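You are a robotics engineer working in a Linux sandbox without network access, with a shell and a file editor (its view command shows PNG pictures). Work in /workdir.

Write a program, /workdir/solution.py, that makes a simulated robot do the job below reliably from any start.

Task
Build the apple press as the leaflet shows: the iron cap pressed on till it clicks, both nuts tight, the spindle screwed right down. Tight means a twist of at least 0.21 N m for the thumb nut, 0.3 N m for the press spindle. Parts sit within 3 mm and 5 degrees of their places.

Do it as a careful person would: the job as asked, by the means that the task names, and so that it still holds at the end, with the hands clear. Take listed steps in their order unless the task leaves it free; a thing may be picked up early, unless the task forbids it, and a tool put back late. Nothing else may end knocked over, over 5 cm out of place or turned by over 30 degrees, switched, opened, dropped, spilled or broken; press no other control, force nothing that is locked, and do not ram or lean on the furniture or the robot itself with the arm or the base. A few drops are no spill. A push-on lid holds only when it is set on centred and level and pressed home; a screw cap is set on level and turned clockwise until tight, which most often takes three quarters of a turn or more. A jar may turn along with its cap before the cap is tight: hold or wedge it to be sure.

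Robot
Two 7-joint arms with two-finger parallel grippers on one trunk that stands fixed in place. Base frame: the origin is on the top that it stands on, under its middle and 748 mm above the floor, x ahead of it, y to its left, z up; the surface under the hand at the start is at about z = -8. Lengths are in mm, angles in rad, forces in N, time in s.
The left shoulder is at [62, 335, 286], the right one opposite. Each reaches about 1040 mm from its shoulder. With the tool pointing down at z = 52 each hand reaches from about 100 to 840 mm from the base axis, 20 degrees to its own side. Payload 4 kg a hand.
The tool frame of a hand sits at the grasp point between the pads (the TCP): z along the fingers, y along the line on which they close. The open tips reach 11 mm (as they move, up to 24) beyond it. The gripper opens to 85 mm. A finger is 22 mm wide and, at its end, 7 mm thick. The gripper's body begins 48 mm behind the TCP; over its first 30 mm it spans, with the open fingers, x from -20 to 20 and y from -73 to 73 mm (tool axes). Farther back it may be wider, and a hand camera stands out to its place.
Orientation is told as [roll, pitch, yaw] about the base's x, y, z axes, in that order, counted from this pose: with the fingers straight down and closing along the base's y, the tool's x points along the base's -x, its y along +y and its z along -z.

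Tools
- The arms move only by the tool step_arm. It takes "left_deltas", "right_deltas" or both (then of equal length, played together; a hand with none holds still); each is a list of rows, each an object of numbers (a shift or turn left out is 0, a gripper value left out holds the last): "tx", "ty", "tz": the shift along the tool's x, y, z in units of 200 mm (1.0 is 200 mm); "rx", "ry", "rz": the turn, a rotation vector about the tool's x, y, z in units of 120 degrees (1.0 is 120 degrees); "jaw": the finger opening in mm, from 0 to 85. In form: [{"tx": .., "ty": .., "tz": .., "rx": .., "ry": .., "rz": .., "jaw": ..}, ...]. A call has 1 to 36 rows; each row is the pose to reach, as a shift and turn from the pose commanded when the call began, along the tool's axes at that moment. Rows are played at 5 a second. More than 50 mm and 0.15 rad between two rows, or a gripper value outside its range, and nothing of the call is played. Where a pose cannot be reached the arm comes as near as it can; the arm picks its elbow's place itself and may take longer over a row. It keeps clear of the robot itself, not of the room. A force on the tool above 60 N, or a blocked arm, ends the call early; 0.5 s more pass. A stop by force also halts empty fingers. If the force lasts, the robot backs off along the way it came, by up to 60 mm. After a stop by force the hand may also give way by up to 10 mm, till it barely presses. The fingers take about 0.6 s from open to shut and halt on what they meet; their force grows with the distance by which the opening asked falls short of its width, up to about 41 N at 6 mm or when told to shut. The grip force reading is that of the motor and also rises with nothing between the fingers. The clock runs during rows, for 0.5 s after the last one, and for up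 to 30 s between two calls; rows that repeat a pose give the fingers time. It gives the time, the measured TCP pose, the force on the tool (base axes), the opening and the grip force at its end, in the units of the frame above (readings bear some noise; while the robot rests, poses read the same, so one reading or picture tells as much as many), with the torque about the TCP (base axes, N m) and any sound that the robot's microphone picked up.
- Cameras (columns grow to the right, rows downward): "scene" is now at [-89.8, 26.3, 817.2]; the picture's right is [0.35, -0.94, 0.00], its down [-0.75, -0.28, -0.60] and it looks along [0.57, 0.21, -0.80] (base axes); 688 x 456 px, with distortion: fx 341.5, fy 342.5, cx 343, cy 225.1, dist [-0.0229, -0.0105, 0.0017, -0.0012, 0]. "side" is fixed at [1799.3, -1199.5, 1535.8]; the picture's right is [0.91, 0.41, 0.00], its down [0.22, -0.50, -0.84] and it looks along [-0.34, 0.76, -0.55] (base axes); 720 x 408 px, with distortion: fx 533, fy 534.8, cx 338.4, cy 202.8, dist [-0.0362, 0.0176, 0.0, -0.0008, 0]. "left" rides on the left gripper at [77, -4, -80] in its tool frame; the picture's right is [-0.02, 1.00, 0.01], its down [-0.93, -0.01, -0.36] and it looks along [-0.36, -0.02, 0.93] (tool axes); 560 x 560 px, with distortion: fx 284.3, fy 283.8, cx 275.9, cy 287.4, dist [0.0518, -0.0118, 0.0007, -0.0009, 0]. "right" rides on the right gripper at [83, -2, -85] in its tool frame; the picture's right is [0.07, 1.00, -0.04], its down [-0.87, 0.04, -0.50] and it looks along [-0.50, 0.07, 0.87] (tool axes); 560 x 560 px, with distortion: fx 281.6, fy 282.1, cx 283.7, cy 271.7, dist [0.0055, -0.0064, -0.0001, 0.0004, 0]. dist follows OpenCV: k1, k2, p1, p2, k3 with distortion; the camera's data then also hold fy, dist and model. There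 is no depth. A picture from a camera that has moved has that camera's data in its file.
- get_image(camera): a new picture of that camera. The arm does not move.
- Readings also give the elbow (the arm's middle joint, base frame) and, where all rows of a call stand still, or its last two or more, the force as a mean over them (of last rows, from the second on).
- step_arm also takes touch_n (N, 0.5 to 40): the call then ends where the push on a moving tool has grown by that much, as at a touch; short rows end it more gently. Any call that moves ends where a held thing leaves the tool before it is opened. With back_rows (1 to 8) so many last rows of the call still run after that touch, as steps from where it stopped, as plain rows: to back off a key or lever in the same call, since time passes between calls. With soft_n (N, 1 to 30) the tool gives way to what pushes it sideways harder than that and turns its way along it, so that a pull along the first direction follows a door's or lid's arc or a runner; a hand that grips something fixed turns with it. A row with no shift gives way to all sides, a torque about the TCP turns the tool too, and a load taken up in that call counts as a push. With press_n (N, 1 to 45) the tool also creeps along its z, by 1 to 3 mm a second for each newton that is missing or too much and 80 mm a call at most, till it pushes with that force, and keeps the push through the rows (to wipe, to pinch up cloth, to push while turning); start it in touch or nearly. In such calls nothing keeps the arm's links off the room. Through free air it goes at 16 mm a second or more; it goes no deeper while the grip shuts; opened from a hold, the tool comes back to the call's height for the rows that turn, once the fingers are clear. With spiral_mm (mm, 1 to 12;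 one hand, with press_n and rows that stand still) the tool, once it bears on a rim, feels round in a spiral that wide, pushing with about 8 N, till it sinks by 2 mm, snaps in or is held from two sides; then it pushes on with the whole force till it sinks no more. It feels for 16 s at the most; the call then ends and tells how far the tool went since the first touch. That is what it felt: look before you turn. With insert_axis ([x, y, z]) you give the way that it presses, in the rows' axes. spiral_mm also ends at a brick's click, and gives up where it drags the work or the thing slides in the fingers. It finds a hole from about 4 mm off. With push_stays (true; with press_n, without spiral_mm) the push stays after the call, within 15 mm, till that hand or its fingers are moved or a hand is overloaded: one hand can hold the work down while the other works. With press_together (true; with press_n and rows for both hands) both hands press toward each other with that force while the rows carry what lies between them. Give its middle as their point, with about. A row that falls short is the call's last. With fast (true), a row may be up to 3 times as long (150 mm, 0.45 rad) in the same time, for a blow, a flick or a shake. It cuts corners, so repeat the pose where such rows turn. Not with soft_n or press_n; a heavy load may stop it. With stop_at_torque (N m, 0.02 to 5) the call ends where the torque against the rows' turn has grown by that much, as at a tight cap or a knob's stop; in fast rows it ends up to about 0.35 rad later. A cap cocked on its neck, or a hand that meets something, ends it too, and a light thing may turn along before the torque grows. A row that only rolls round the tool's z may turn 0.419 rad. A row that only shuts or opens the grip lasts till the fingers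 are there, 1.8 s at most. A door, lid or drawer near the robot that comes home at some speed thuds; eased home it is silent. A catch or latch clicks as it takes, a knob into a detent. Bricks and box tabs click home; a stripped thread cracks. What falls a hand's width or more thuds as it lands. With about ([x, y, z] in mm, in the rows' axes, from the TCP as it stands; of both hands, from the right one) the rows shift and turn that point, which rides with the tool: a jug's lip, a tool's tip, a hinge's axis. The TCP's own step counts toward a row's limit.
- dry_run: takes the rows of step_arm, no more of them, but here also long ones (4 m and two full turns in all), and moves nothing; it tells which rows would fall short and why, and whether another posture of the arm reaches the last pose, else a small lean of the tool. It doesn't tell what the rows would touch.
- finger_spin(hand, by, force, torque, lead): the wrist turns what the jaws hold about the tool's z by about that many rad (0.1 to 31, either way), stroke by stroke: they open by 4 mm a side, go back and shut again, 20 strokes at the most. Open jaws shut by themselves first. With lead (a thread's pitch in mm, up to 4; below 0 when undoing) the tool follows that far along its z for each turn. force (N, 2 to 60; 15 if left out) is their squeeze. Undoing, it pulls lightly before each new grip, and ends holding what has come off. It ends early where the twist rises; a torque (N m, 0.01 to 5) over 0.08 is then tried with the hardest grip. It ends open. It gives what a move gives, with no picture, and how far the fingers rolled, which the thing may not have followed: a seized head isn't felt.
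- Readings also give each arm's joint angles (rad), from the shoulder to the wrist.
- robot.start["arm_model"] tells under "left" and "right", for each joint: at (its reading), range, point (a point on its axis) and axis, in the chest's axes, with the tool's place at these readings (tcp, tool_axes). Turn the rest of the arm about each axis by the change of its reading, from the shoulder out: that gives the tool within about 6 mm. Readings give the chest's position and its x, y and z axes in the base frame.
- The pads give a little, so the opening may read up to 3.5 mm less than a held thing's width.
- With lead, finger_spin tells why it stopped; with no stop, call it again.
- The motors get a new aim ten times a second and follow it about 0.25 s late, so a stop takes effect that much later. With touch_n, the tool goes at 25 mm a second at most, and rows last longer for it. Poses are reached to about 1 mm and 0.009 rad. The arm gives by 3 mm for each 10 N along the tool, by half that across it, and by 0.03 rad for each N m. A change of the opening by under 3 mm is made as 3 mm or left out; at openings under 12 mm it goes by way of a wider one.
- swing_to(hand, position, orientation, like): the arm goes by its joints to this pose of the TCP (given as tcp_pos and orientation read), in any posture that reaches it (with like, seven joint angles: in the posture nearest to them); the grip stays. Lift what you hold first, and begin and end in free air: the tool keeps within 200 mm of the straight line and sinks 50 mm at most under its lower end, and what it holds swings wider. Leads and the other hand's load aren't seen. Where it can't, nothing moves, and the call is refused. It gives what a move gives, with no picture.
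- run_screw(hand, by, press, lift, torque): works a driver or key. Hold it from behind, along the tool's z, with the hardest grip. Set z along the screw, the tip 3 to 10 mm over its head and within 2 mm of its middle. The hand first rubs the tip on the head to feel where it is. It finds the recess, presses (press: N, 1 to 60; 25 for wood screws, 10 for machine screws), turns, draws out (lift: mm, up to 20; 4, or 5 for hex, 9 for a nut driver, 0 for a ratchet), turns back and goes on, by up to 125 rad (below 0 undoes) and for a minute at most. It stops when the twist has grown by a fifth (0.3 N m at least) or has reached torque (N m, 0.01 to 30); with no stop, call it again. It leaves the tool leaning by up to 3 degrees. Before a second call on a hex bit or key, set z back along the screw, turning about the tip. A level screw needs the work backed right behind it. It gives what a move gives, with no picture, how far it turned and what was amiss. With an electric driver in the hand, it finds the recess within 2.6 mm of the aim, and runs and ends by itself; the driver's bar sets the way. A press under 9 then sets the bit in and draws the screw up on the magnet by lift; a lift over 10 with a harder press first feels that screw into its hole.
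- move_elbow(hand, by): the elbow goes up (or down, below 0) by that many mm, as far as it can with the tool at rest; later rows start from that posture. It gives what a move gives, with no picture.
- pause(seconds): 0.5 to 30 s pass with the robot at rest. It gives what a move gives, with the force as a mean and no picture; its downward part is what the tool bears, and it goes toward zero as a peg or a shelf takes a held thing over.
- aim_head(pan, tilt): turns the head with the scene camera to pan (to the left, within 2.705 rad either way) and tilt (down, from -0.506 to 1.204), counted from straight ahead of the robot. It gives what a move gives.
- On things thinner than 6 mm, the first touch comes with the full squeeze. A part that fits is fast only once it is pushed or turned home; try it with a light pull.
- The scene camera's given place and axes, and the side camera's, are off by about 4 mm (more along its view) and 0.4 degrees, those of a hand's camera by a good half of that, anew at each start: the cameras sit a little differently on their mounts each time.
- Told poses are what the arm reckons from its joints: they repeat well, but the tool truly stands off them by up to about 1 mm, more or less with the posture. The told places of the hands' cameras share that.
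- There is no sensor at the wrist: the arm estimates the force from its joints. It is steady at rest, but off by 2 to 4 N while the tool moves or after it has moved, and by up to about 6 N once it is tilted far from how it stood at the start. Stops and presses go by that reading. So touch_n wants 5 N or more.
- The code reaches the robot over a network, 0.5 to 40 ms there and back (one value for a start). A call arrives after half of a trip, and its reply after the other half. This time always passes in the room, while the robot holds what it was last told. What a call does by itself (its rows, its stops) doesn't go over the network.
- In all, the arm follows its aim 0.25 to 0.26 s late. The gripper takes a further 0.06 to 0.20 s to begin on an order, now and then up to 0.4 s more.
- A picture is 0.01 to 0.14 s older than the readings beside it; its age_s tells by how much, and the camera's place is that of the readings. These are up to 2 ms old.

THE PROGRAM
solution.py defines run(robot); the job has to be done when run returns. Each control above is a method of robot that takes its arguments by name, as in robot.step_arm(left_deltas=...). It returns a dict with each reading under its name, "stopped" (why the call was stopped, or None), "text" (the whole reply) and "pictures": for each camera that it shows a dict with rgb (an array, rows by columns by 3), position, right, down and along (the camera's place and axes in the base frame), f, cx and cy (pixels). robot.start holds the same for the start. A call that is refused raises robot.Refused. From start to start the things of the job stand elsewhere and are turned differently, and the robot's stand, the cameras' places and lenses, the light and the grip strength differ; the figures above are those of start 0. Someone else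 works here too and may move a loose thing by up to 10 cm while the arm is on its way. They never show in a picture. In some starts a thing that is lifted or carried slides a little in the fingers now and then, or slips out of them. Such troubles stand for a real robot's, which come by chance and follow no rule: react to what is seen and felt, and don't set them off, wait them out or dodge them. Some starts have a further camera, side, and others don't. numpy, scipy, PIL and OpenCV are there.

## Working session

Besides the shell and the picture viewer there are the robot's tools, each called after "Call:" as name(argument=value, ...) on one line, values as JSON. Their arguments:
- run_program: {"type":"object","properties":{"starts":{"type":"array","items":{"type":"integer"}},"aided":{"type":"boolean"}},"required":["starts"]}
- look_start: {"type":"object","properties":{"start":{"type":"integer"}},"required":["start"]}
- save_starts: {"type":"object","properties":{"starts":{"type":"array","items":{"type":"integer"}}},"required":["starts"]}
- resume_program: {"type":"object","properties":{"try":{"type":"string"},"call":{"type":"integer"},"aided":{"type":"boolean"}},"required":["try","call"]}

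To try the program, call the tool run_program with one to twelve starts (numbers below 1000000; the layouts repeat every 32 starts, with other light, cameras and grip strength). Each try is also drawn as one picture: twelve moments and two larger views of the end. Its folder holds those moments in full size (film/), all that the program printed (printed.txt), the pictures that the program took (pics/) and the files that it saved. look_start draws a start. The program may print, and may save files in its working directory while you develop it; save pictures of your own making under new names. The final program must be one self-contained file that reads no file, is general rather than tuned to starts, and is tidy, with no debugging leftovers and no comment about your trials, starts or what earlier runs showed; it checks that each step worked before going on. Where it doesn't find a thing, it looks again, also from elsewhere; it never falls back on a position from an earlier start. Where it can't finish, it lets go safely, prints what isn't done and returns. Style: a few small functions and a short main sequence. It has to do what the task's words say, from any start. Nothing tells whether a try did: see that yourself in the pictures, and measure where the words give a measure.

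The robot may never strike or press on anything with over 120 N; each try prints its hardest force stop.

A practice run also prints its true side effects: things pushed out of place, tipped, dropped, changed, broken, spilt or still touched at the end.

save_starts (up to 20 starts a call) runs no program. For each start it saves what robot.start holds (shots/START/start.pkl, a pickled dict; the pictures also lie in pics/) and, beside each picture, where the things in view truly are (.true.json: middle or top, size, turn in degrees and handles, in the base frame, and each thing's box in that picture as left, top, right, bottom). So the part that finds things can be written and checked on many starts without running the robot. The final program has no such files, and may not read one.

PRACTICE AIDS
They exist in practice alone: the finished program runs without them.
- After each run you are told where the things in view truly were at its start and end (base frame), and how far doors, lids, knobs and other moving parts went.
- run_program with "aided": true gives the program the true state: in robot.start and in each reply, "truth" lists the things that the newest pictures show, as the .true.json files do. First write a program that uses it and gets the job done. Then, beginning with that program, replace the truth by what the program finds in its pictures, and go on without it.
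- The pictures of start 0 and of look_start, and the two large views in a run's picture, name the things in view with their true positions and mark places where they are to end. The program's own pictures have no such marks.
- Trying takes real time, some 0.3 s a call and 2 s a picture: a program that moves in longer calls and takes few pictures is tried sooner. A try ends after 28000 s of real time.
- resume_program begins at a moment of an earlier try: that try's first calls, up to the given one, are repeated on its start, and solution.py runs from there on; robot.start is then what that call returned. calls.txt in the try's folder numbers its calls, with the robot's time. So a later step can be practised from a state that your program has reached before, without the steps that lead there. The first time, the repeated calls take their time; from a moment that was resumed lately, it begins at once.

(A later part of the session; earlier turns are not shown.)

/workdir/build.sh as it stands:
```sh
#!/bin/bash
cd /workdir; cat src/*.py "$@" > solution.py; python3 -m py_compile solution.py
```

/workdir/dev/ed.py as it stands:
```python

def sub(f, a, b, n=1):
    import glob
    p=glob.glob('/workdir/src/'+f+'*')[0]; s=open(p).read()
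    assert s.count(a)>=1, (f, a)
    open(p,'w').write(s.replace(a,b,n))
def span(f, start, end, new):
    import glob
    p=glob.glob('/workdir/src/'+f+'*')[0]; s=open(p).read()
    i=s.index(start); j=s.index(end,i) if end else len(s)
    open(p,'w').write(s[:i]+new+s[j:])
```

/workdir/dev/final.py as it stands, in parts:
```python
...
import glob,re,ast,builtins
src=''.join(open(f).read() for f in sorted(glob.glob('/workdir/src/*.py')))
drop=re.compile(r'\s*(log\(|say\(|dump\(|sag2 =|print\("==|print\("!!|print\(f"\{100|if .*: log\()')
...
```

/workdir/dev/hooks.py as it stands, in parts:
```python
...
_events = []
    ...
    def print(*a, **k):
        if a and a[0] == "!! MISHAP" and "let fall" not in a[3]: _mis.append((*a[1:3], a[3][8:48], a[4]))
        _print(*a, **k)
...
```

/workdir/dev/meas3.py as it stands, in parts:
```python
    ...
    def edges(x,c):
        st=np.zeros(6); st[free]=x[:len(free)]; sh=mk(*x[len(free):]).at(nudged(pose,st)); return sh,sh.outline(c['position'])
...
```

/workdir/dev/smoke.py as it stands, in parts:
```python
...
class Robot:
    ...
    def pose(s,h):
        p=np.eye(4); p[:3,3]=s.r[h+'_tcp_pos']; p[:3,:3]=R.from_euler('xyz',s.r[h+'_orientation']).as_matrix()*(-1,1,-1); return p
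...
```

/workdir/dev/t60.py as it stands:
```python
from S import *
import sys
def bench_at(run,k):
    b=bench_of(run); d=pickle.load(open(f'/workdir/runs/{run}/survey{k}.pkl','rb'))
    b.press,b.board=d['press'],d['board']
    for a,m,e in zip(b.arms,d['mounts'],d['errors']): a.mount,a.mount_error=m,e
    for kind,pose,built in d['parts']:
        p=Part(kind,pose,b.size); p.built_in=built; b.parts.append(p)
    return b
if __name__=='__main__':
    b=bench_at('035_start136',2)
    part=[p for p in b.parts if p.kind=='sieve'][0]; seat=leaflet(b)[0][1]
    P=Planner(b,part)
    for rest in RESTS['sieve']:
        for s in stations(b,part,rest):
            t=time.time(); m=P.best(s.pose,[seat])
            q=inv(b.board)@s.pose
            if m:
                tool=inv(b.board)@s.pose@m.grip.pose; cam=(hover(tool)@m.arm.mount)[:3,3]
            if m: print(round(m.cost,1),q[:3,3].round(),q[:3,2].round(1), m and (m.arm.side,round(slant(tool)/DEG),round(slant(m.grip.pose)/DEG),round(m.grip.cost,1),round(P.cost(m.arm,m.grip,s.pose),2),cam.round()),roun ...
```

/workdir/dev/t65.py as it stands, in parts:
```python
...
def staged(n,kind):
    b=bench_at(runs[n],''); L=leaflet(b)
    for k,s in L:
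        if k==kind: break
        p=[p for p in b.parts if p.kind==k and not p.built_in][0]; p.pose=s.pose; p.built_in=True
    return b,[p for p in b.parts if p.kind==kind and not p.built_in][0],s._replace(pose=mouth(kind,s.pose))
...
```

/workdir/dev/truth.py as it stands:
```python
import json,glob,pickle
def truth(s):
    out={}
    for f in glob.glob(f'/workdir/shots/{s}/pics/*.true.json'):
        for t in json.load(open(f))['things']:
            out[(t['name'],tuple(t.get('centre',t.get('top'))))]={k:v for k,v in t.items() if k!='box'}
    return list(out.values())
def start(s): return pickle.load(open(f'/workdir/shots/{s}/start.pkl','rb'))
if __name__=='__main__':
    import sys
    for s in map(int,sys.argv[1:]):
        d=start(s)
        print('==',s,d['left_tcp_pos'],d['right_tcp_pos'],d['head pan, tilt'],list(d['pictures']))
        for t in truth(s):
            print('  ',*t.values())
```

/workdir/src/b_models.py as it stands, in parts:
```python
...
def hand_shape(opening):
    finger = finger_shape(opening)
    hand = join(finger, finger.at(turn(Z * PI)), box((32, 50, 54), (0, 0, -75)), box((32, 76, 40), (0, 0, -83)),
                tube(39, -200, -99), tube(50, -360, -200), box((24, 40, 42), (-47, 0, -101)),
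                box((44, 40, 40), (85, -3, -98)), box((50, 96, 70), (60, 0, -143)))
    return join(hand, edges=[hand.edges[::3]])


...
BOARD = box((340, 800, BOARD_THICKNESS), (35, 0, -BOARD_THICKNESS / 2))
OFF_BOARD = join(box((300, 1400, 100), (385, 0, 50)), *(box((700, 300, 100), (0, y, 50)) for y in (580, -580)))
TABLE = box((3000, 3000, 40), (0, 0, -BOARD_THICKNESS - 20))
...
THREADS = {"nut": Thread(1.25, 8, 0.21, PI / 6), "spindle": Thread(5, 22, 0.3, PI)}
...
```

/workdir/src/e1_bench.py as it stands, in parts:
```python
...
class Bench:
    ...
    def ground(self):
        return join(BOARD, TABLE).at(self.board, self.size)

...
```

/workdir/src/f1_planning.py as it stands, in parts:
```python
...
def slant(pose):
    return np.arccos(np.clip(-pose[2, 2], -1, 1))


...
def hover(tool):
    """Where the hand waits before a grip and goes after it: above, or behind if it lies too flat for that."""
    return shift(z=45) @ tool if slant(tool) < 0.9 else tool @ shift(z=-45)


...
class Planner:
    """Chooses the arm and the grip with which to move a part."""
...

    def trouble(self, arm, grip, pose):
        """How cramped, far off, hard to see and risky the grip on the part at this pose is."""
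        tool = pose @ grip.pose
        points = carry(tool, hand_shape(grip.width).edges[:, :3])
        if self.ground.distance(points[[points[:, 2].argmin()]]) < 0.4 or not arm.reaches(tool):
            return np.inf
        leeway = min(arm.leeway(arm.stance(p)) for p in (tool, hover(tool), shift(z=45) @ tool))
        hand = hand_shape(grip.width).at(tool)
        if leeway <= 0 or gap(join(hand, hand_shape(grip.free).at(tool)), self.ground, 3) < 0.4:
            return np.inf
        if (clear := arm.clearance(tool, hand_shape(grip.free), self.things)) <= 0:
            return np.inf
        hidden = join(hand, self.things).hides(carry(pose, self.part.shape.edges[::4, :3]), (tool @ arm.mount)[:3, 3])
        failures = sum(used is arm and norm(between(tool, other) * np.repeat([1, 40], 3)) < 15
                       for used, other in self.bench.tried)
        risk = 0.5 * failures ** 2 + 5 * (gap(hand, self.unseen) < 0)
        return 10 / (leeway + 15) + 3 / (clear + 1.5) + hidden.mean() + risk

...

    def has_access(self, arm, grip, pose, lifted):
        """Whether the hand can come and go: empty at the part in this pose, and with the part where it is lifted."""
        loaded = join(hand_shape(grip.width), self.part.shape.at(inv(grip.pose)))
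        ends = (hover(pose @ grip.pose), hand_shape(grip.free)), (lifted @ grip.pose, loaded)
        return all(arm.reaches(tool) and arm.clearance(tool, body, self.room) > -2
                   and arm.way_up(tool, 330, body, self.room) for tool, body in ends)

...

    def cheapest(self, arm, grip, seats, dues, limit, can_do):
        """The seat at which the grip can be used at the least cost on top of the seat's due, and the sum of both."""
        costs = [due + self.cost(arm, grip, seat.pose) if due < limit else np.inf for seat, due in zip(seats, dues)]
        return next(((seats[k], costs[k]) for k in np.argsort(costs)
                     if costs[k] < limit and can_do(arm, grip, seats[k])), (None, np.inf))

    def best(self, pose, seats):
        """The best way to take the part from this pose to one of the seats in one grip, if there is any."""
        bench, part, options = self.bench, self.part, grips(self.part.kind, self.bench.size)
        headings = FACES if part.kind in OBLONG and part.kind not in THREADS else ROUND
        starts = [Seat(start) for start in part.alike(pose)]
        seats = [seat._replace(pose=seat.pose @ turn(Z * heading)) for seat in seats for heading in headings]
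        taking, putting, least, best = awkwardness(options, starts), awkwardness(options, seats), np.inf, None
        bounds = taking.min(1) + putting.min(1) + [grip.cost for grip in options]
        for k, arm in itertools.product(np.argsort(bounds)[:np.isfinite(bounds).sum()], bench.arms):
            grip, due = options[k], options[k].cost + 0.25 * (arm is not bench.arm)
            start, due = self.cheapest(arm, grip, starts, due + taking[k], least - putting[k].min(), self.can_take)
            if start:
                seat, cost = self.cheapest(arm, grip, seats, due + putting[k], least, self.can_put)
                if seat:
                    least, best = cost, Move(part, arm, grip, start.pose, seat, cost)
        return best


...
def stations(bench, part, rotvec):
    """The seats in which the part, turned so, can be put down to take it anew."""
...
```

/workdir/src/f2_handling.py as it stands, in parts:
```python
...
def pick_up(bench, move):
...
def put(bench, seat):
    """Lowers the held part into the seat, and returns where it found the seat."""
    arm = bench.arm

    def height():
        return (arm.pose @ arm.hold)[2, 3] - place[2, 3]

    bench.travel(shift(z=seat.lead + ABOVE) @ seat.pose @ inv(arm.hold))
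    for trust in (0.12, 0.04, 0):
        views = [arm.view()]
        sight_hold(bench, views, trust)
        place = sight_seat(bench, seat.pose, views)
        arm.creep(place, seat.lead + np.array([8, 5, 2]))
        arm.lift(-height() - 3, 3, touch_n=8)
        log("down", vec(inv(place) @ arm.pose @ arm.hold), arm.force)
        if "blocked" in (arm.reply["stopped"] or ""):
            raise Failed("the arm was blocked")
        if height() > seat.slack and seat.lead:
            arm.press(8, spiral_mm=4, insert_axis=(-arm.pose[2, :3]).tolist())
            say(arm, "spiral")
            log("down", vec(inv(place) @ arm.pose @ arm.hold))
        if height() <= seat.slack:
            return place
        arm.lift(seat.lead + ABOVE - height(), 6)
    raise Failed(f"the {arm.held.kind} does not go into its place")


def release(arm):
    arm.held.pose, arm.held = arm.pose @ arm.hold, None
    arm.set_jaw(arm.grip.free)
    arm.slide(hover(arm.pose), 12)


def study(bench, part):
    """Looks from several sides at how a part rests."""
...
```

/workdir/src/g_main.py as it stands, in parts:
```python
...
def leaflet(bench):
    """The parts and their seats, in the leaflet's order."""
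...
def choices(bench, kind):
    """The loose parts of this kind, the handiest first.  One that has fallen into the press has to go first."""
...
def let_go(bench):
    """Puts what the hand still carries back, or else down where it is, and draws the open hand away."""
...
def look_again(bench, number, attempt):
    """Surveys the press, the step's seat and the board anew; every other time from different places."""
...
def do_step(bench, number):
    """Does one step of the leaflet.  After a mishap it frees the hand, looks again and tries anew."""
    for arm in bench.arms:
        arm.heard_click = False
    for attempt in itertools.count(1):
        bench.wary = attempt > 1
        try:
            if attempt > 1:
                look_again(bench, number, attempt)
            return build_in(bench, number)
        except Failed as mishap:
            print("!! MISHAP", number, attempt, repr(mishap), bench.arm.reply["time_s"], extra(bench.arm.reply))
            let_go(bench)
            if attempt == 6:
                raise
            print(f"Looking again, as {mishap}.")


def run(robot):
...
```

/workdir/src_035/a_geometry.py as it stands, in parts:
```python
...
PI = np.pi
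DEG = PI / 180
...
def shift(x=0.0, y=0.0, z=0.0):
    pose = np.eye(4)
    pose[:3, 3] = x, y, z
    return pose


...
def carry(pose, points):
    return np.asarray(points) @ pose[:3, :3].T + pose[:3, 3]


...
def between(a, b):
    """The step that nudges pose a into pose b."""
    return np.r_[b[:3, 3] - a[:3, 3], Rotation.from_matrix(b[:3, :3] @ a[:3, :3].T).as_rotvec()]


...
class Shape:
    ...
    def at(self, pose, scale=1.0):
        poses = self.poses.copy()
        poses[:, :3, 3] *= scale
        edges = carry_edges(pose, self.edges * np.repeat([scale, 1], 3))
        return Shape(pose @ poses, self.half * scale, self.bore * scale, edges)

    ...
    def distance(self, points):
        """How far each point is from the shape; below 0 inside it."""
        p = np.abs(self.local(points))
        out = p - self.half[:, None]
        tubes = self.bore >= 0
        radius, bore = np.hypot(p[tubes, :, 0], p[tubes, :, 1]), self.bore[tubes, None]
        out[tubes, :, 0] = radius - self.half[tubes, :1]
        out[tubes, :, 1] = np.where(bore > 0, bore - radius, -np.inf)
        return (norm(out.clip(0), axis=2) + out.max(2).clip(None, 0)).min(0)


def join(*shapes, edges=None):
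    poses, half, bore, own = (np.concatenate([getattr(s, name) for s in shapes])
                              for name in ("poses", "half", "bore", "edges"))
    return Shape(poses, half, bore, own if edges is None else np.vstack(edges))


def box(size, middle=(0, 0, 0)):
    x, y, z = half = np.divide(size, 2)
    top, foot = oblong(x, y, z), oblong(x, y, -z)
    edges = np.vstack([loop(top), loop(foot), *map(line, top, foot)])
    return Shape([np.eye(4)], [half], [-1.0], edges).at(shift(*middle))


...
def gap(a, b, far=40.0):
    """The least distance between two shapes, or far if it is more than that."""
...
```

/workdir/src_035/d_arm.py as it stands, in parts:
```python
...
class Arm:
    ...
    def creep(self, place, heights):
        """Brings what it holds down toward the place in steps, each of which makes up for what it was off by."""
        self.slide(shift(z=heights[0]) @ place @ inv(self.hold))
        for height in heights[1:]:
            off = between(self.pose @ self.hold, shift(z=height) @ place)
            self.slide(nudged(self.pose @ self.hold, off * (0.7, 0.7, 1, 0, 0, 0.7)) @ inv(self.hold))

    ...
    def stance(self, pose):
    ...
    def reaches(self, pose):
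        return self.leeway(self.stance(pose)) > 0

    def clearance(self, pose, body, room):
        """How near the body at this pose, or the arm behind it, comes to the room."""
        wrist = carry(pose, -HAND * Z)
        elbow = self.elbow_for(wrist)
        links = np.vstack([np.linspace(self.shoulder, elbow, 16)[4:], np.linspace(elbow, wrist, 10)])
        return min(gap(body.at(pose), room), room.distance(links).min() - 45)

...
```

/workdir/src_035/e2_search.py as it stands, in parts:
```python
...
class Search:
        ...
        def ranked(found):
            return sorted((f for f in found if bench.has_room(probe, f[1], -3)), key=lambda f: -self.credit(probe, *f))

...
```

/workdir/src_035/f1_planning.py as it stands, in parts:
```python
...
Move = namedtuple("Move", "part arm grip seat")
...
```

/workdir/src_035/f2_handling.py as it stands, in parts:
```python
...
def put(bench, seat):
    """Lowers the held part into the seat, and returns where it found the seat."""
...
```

```bash
cd /workdir/dev; cat > x13.py <<'EOF'
from ed import *
span('f1_','    def trouble','    def has_access','''    def trouble(self, arm, grip, tool):
        """How cramped, far off and risky the grip is with the tool at this pose."""
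        points = carry(tool, hand_shape(grip.width).edges[:, :3])
        if self.ground.distance(points[[points[:, 2].argmin()]]) < 0.4 or not arm.reaches(tool):
            return np.inf
        leeway = min(arm.leeway(arm.stance(pose)) for pose in (tool, hover(tool), shift(z=45) @ tool))
        hand = join(hand_shape(grip.width), hand_shape(grip.free)).at(tool)
        if leeway <= 0 or gap(hand, self.ground, 3) < 0.4:
            return np.inf
        if (clear := arm.clearance(tool, hand_shape(grip.free), self.things)) <= 0:
            return np.inf
        failures = sum(used is arm and norm(between(tool, other) * np.repeat([1, 40], 3)) < 15
                       for used, other in self.bench.tried)
        risk = 0.5 * failures ** 2 + 5 * (gap(hand, self.unseen, 1) < 0)
        return 10 / (leeway + 15) + 3 / (clear + 1.5) + risk

    def cost(self, arm, grip, pose):
        tool = pose @ grip.pose
        key = arm, grip.width, tool.tobytes()
        if key not in self.known:
            self.known[key] = self.trouble(arm, grip, tool)
        return self.known[key]

''')
sub('b_','OFF_BOARD = join(box((300, 1400, 100), (385, 0, 50)), *(box((700, 300, 100), (0, y, 50)) for y in (580, -580)))','OFF_BOARD = join(box((300, 1400, 160), (385, 0, 0)), *(box((700, 300, 160), (0, y, 0)) for y in (580, -580)))')
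EOF
PYTHONPATH=. python3 x13.py; (timeout 570 python3 t65.py '[4,8]' sieve,stave,hoop,plunger > /tmp/a0 2>&1 & timeout 570 python3 t65.py '[4,8]' nut,cap,beam,spindle > /tmp/a1 2>&1; wait); cat /tmp/a0 /tmp/a1
```

```text
4 sieve [1.6 0.  0. ] l 0>0 c18.0 up0 lead0 [  63. -102.] | l 15>75 c9.3 up1 lead0 [143.  40.] | l 0>0 c0.5 up1 lead20 [85.  0.] 88
4 stave [1.6 0.  0. ] l 0>0 c14.8 up0 lead0 [195. 225.] | r 45>45 c10.1 up1 lead20 [-52.   0.] 99
4 stave [0.  1.6 0. ] l 0>0 c3.8 up0 lead0 [68. 76.] | l 45>45 c3.4 up1 lead20 [-52.   0.] 353
4 hoop [1.6 0.  0. ] l 62>30 c2.3 up1 lead14 [0. 0.] 0
4 hoop [3.1 0.  0. ] l 15>76 c6.8 up0 lead0 [-97. 167.] | l 60>30 c2.1 up1 lead14 [0. 0.] 22
4 nut [1.6 0.  0. ] r 15>75 c2.9 up1 lead6 [ 0. 93.] 1
4 nut [3.1 0.  0. ] r 30>60 c9.6 up0 lead0 [ 143. -102.] | l 15>75 c2.4 up1 lead6 [ 0. 93.] 107
4 cap [1.6 0.  0. ] l 30>60 c2.4 up1 lead10 [0. 0.] 1
4 cap [3.1 0.  0. ] r 30>60 c10.5 up0 lead0 [ -97. -298.] | r 30>60 c2.5 up1 lead10 [0. 0.] 334
```

```bash
cd /workdir/dev; cat > t69.py <<'EOF'
from t65 import *
import cProfile,pstats
kind,rest={'cap':('cap',X*PI/2),'stave':('stave',Y*PI/2)}[sys.argv[1]]
b,part,seat=staged(4,kind); P=Planner(b,part); S_=stations(b,part,rest); G=[seat]+[s._replace(cost=0.5) for s in stations(b,part,0*X)]
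def go():
    for s in S_[::7]:
        t=time.time(); m=P.best(s.pose,G); print(m and round(m.cost,1),round(time.time()-t,1),end='; ')
cProfile.run("go()",'/tmp/prof'+kind); pstats.Stats('/tmp/prof'+kind).sort_stats('cumtime').print_stats(24)
EOF
(python3 t69.py cap > /tmp/a0 & python3 t69.py stave > /tmp/a1; wait); cat /tmp/a0 /tmp/a1 | grep -v '^$' | sed 's#/workdir/src/##' | cut -c1-130
```

```text
2.5 1.8; None 18.1; None 7.5; 2.7 1.0; 2.4 0.8; 5.5 8.4; None 11.1; 3.7 4.8; 3.9 3.8; 4.3 6.3; 2.8 0.9; 2.7 0.8; Tue Jan  5 17:00:
         38572795 function calls (38521678 primitive calls) in 65.415 seconds
   Ordered by: cumulative time
   List reduced from 188 to 24 due to restriction <24>
   ncalls  tottime  percall  cumtime  percall filename:lineno(function)
        1    0.000    0.000   65.415   65.415 {built-in method builtins.exec}
        1    0.000    0.000   65.415   65.415 <string>:1(<module>)
        1    0.001    0.001   65.415   65.415 /workdir/dev/t69.py:5(go)
       12    0.037    0.003   65.414    5.451 f1_planning.py:89(best)
     5849    0.113    0.000   65.314    0.011 f1_planning.py:83(cheapest)
    15279    0.194    0.000   38.091    0.002 d_arm.py:130(clearance)
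    25301    3.693    0.000   35.787    0.001 a_geometry.py:172(gap)
    85604    0.239    0.000   35.449    0.000 f1_planning.py:59(cost)
    56044    0.403    0.000   35.151    0.001 f1_planning.py:43(trouble)
   106619    5.226    0.000   31.893    0.000 a_geometry.py:142(distance)
     5849    0.004    0.000   29.693    0.005 {built-in method builtins.next}
     6264    0.024    0.000   29.690    0.005 f1_planning.py:86(<genexpr>)
2015/1180    0.005    0.000   29.433    0.025 {built-in method builtins.all}
      417    0.006    0.000   29.240    0.070 f1_planning.py:66(has_access)
     1249    0.006    0.000   29.177    0.023 f1_planning.py:70(<genexpr>)
      403    0.006    0.000   28.909    0.072 f1_planning.py:73(can_take)
      830    0.030    0.000   26.472    0.032 d_arm.py:159(way_up)
  1443226   23.941    0.000   23.941    0.000 {method 'reduce' of 'numpy.ufunc' objects}
     2503    0.004    0.000   23.096    0.009 d_arm.py:167(<genexpr>)
     1668    0.069    0.000   23.091    0.014 d_arm.py:150(leg_is_free)
   197876    0.084    0.000   14.926    0.000 {method 'max' of 'numpy.ndarray' objects}
    52253    0.632    0.000    9.334    0.000 d_arm.py:104(stance)
None 15.5; 3.4 2.4; 5.6 6.1; Tue Jan  5 16:59:42 2027    /tmp/profstave
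         17568910 function calls (17553661 primitive calls) in 23.951 seconds
   Ordered by: cumulative time
   List reduced from 189 to 24 due to restriction <24>
   ncalls  tottime  percall  cumtime  percall filename:lineno(function)
        1    0.000    0.000   23.952   23.952 {built-in method builtins.exec}
        1    0.000    0.000   23.952   23.952 <string>:1(<module>)
        1    0.000    0.000   23.952   23.952 /workdir/dev/t69.py:5(go)
        3    0.029    0.010   23.951    7.984 f1_planning.py:89(best)
     6373    0.038    0.000   23.877    0.004 f1_planning.py:83(cheapest)
     6373    0.003    0.000   14.102    0.002 {built-in method builtins.next}
     6701    0.012    0.000   14.099    0.002 f1_planning.py:86(<genexpr>)
      325    0.005    0.000   13.918    0.043 f1_planning.py:73(can_take)
1934/1273    0.004    0.000   13.878    0.011 {built-in method builtins.all}
      348    0.005    0.000   13.717    0.039 f1_planning.py:66(has_access)
     1024    0.004    0.000   13.668    0.013 f1_planning.py:70(<genexpr>)
    10157    0.096    0.000   12.705    0.001 d_arm.py:130(clearance)
      656    0.020    0.000   12.372    0.019 d_arm.py:159(way_up)
    14312    2.026    0.000   10.856    0.001 a_geometry.py:172(gap)
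     1983    0.003    0.000   10.657    0.005 d_arm.py:167(<genexpr>)
     1322    0.044    0.000   10.653    0.008 d_arm.py:150(leg_is_free)
    11876    0.046    0.000    9.696    0.001 f1_planning.py:59(cost)
    10892    0.107    0.000    9.638    0.001 f1_planning.py:43(trouble)
    39727    1.723    0.000    8.470    0.000 a_geometry.py:142(distance)
   699386    6.984    0.000    6.984    0.000 {method 'reduce' of 'numpy.ufunc' objects}
    42133    0.595    0.000    4.204    0.000 d_arm.py:118(leeway)
    91348    0.036    0.000    3.805    0.000 {method 'max' of 'numpy.ndarray' objects}
    26410    0.066    0.000    3.650    0.000 d_arm.py:100(unrolled)
```

```bash
cd /workdir/dev; cat > x14.py <<'EOF'
from ed import *
sub('a_','''        return (norm(out.clip(0), axis=2) + out.max(2).clip(None, 0)).min(0)''','''        out = np.moveaxis(out, 2, 0).copy()
        return (norm(out.clip(0), axis=0) + out.max(0).clip(None, 0)).min(0)''')
sub('f1_','''    def trouble(self, arm, grip, tool):
        """How cramped, far off and risky the grip is with the tool at this pose."""
''','''    def recall(self, question, arm, grip, seat):
        key = question, arm, id(grip), seat.pose.tobytes()
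        if key not in self.known:
            self.known[key] = question(arm, grip, seat)
        return self.known[key]

    def trouble(self, arm, grip, seat):
        """How cramped, far off and risky the grip on the part in this seat is."""
        tool = seat.pose @ grip.pose
''')
span('f1_','    def cost(self','    def has_access','')
span('f1_','    def cheapest','    def best','''    def ranked(self, arm, grip, seats, dues, limit):
        """The seats in which the grip's trouble and the seat's due come to less than the limit, with that sum."""
        costs = [(due + self.recall(self.trouble, arm, grip, seat), seat) for seat, due in zip(seats, dues) if due < limit]
        return sorted((pair for pair in costs if pair[0] < limit), key=lambda pair: pair[0])

''')
span('f1_','''            start, due = self.cheapest''','''        return best''','''            takes = self.ranked(arm, grip, starts, due + taking[k], least - putting[k].min())
            puts = takes and self.ranked(arm, grip, seats, putting[k], least - takes[0][0])
            for (first, start), (second, seat) in itertools.product(takes, puts):
                if (first + second < least and self.recall(self.can_put, arm, grip, seat)
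                        and self.recall(self.can_take, arm, grip, start)):
                    least, best = first + second, Move(part, arm, grip, start.pose, seat, first + second)
''')
EOF
PYTHONPATH=. python3 x14.py; (timeout 570 python3 t65.py '[4,8]' sieve,stave,hoop,plunger > /tmp/a0 2>&1 & timeout 570 python3 t65.py '[4,8]' nut,cap,beam,spindle > /tmp/a1 2>&1; wait); cat /tmp/a0 /tmp/a1
```

```text
4 sieve [1.6 0.  0. ] l 0>0 c18.0 up0 lead0 [  63. -102.] | l 15>75 c9.3 up1 lead0 [143.  40.] | l 0>0 c0.5 up1 lead20 [85.  0.] 44
4 stave [1.6 0.  0. ] l 0>0 c14.8 up0 lead0 [195. 225.] | r 45>45 c10.1 up1 lead20 [-52.   0.] 46
4 stave [0.  1.6 0. ] l 0>0 c3.8 up0 lead0 [68. 76.] | l 45>45 c3.4 up1 lead20 [-52.   0.] 102
4 hoop [1.6 0.  0. ] l 62>30 c2.3 up1 lead14 [0. 0.] 0
4 hoop [3.1 0.  0. ] l 15>76 c6.8 up0 lead0 [-97. 167.] | l 60>30 c2.1 up1 lead14 [0. 0.] 27
4 plunger [1.9 0.  0. ] l 37>75 c5.4 up1 lead0 [-97. 160.] | l 0>0 c0.4 up1 lead110 [0. 0.] 3
8 sieve [1.6 0.  0. ] l 0>0 c15.5 up0 lead0 [-95.  64.] | l 30>60 c9.8 up1 lead0 [-97.  85.] | l 0>0 c0.6 up1 lead20 [86.  0.] 46
8 stave [1.6 0.  0. ] l 0>0 c15.9 up0 lead0 [104. 117.] | l 45>45 c11.1 up1 lead18 [  63. -301.] | l 0>0 c0.7 up1 lead20 [-53.   0.] 63
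8 stave [0.  1.6 0. ] l 45>45 c3.6 up1 lead20 [-53.   0.] 0
8 hoop [1.6 0.  0. ] r 45>45 c3.4 up1 lead14 [0. 0.] 2
8 hoop [3.1 0.  0. ] l 0>90 c6.5 up0 lead0 [-96. 167.] | l 60>30 c2.1 up1 lead14 [0. 0.] 33
8 plunger [1.9 0.  0. ] l 2>2 c3.3 up-0 lead0 [ 10. 182.] | l 62>45 c7.9 up1 lead110 [0. 0.] 18
4 nut [1.6 0.  0. ] r 15>75 c2.9 up1 lead6 [ 0. 93.] 0
4 nut [3.1 0.  0. ] r 30>60 c9.6 up0 lead0 [ 143. -102.] | l 15>75 c2.4 up1 lead6 [ 0. 93.] 58
4 cap [1.6 0.  0. ] l 30>60 c2.4 up1 lead10 [0. 0.] 0
4 cap [3.1 0.  0. ] r 30>60 c10.5 up0 lead0 [ -97. -298.] | r 30>60 c2.5 up1 lead10 [0. 0.] 92
4 beam [1.6 0.  0. ] l 0>0 c13.3 up0 lead0 [-107.  193.] | l 60>90 c9.8 up1 lead28 [0. 0.] 26
4 spindle [1.5 0.  0. ] l 0>85 c3.7 up1 lead15 [0. 0.] 0
8 nut [1.6 0.  0. ] l 0>90 c2.2 up1 lead6 [ 0. 93.] 0
8 nut [3.1 0.  0. ] l 30>60 c10.5 up0 lead0 [ 107. -218.] | l 0>90 c2.3 up1 lead6 [ 0. 93.] 48
8 cap [1.6 0.  0. ] l 0>0 c2.7 up0 lead0 [ -93. -209.] | l 45>45 c2.2 up1 lead10 [0. 0.] 82
8 cap [3.1 0.  0. ] l 30>60 c10.8 up0 lead0 [  79. -116.] | l 30>60 c3.6 up1 lead10 [0. 0.] 87
8 beam [1.6 0.  0. ] l 60>90 c14.6 up1 lead28 [0. 0.] 2
8 spindle [1.5 0.  0. ] l 0>85 c3.7 up1 lead15 [0. 0.] 0
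```

```bash
cd /workdir/dev; cat > x15.py <<'EOF'
from ed import *
sub('f2_','''    """Lowers the held part into the seat, and returns where it found the seat."""''','''    """Lowers the held part into the seat, and returns where it found the seat.

    A hand that comes from the side sees the seat's distance poorly, so it also tries a little farther and nearer.
    """''')
sub('f2_','for trust in (0.12, 0.04, 0):','for trust, farther in ((0.12, 0), (0.04, 1.2), (0, -1.2)):')
sub('f2_','arm.creep(place, seat.lead','arm.creep(shift(*farther * arm.pose[:2, 2]) @ place, seat.lead')
sub('g_','attempt == 6','attempt == 8')
EOF
PYTHONPATH=. python3 x15.py; cat > flips.py <<'EOF'

# ---- practice harness: lays parts down on another face first, to exercise turning them back
FLIPS = {"sieve": (X * PI / 2, 0 * X), "hoop": (X * PI, X * PI / 2), "cap": (X * PI, X * PI / 2), "nut": (X * PI, X * PI / 2)}
_do = do_step
def do_step(bench, number):
    kind = leaflet(bench)[number][0]
    if kind in FLIPS and number != 16:
        try:
            part = choices(bench, kind)[0]
            for _ in range(4):
                P = Planner(bench, part); goals = stations(bench, part, FLIPS[kind][0]); move = P.best(part.pose, goals)
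                for rest in (FLIPS[kind][1], 0 * X):
                    if not move:
                        goals += [s._replace(cost=m.cost) for s in stations(bench, part, rest) if (m := P.best(s.pose, goals))]
                        move = P.best(part.pose, goals)
                if not move: print("!! NO FLIP", kind); break
                part.pose = move.start
                print("== FLIP", kind, move.arm.side, round(slant(part.pose @ move.grip.pose) / DEG), round(slant(move.seat.pose @ move.grip.pose) / DEG), round(move.cost, 1))
                pick_up(bench, move); put(bench, move.seat); release(bench.arm); study(bench, part)
                if not move.seat.cost: break
            _events.append((kind, "left at", round(float(part.pose[2, 2]), 1)))
        except Failed as e:
            print("!! FLIP FAILED", kind, e); _events.append((kind, "flip failed", str(e)[:40]))
            with suppress(Failed):
                let_go(bench); look_again(bench, number, 2)
    _do(bench, number)
def screw_down(bench, part, place):
    pass
_confirm = confirm
def confirm(bench, part, place):
    if part.kind in THREADS: part.built_in = True
    else: _confirm(bench, part, place)
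EOF
cd ..; ./build.sh dev/hooks.py; cd dev; python3 smoke.py 028_start69 3 2>&1 | tail -5 | cut -c1-200; cd ..; ./build.sh dev/hooks.py dev/flips.py
```

```text
453 calls
!! MISHAP 3 1 Failed('the stave slipped out of the fingers') 79.0 ['']
The press is built.
SUMMARY [(3, 1, "the stave slipped out of the fingers')", 79.0)] [(250.0, 'heard a click')] cpu 37 real 37 MB 277
```

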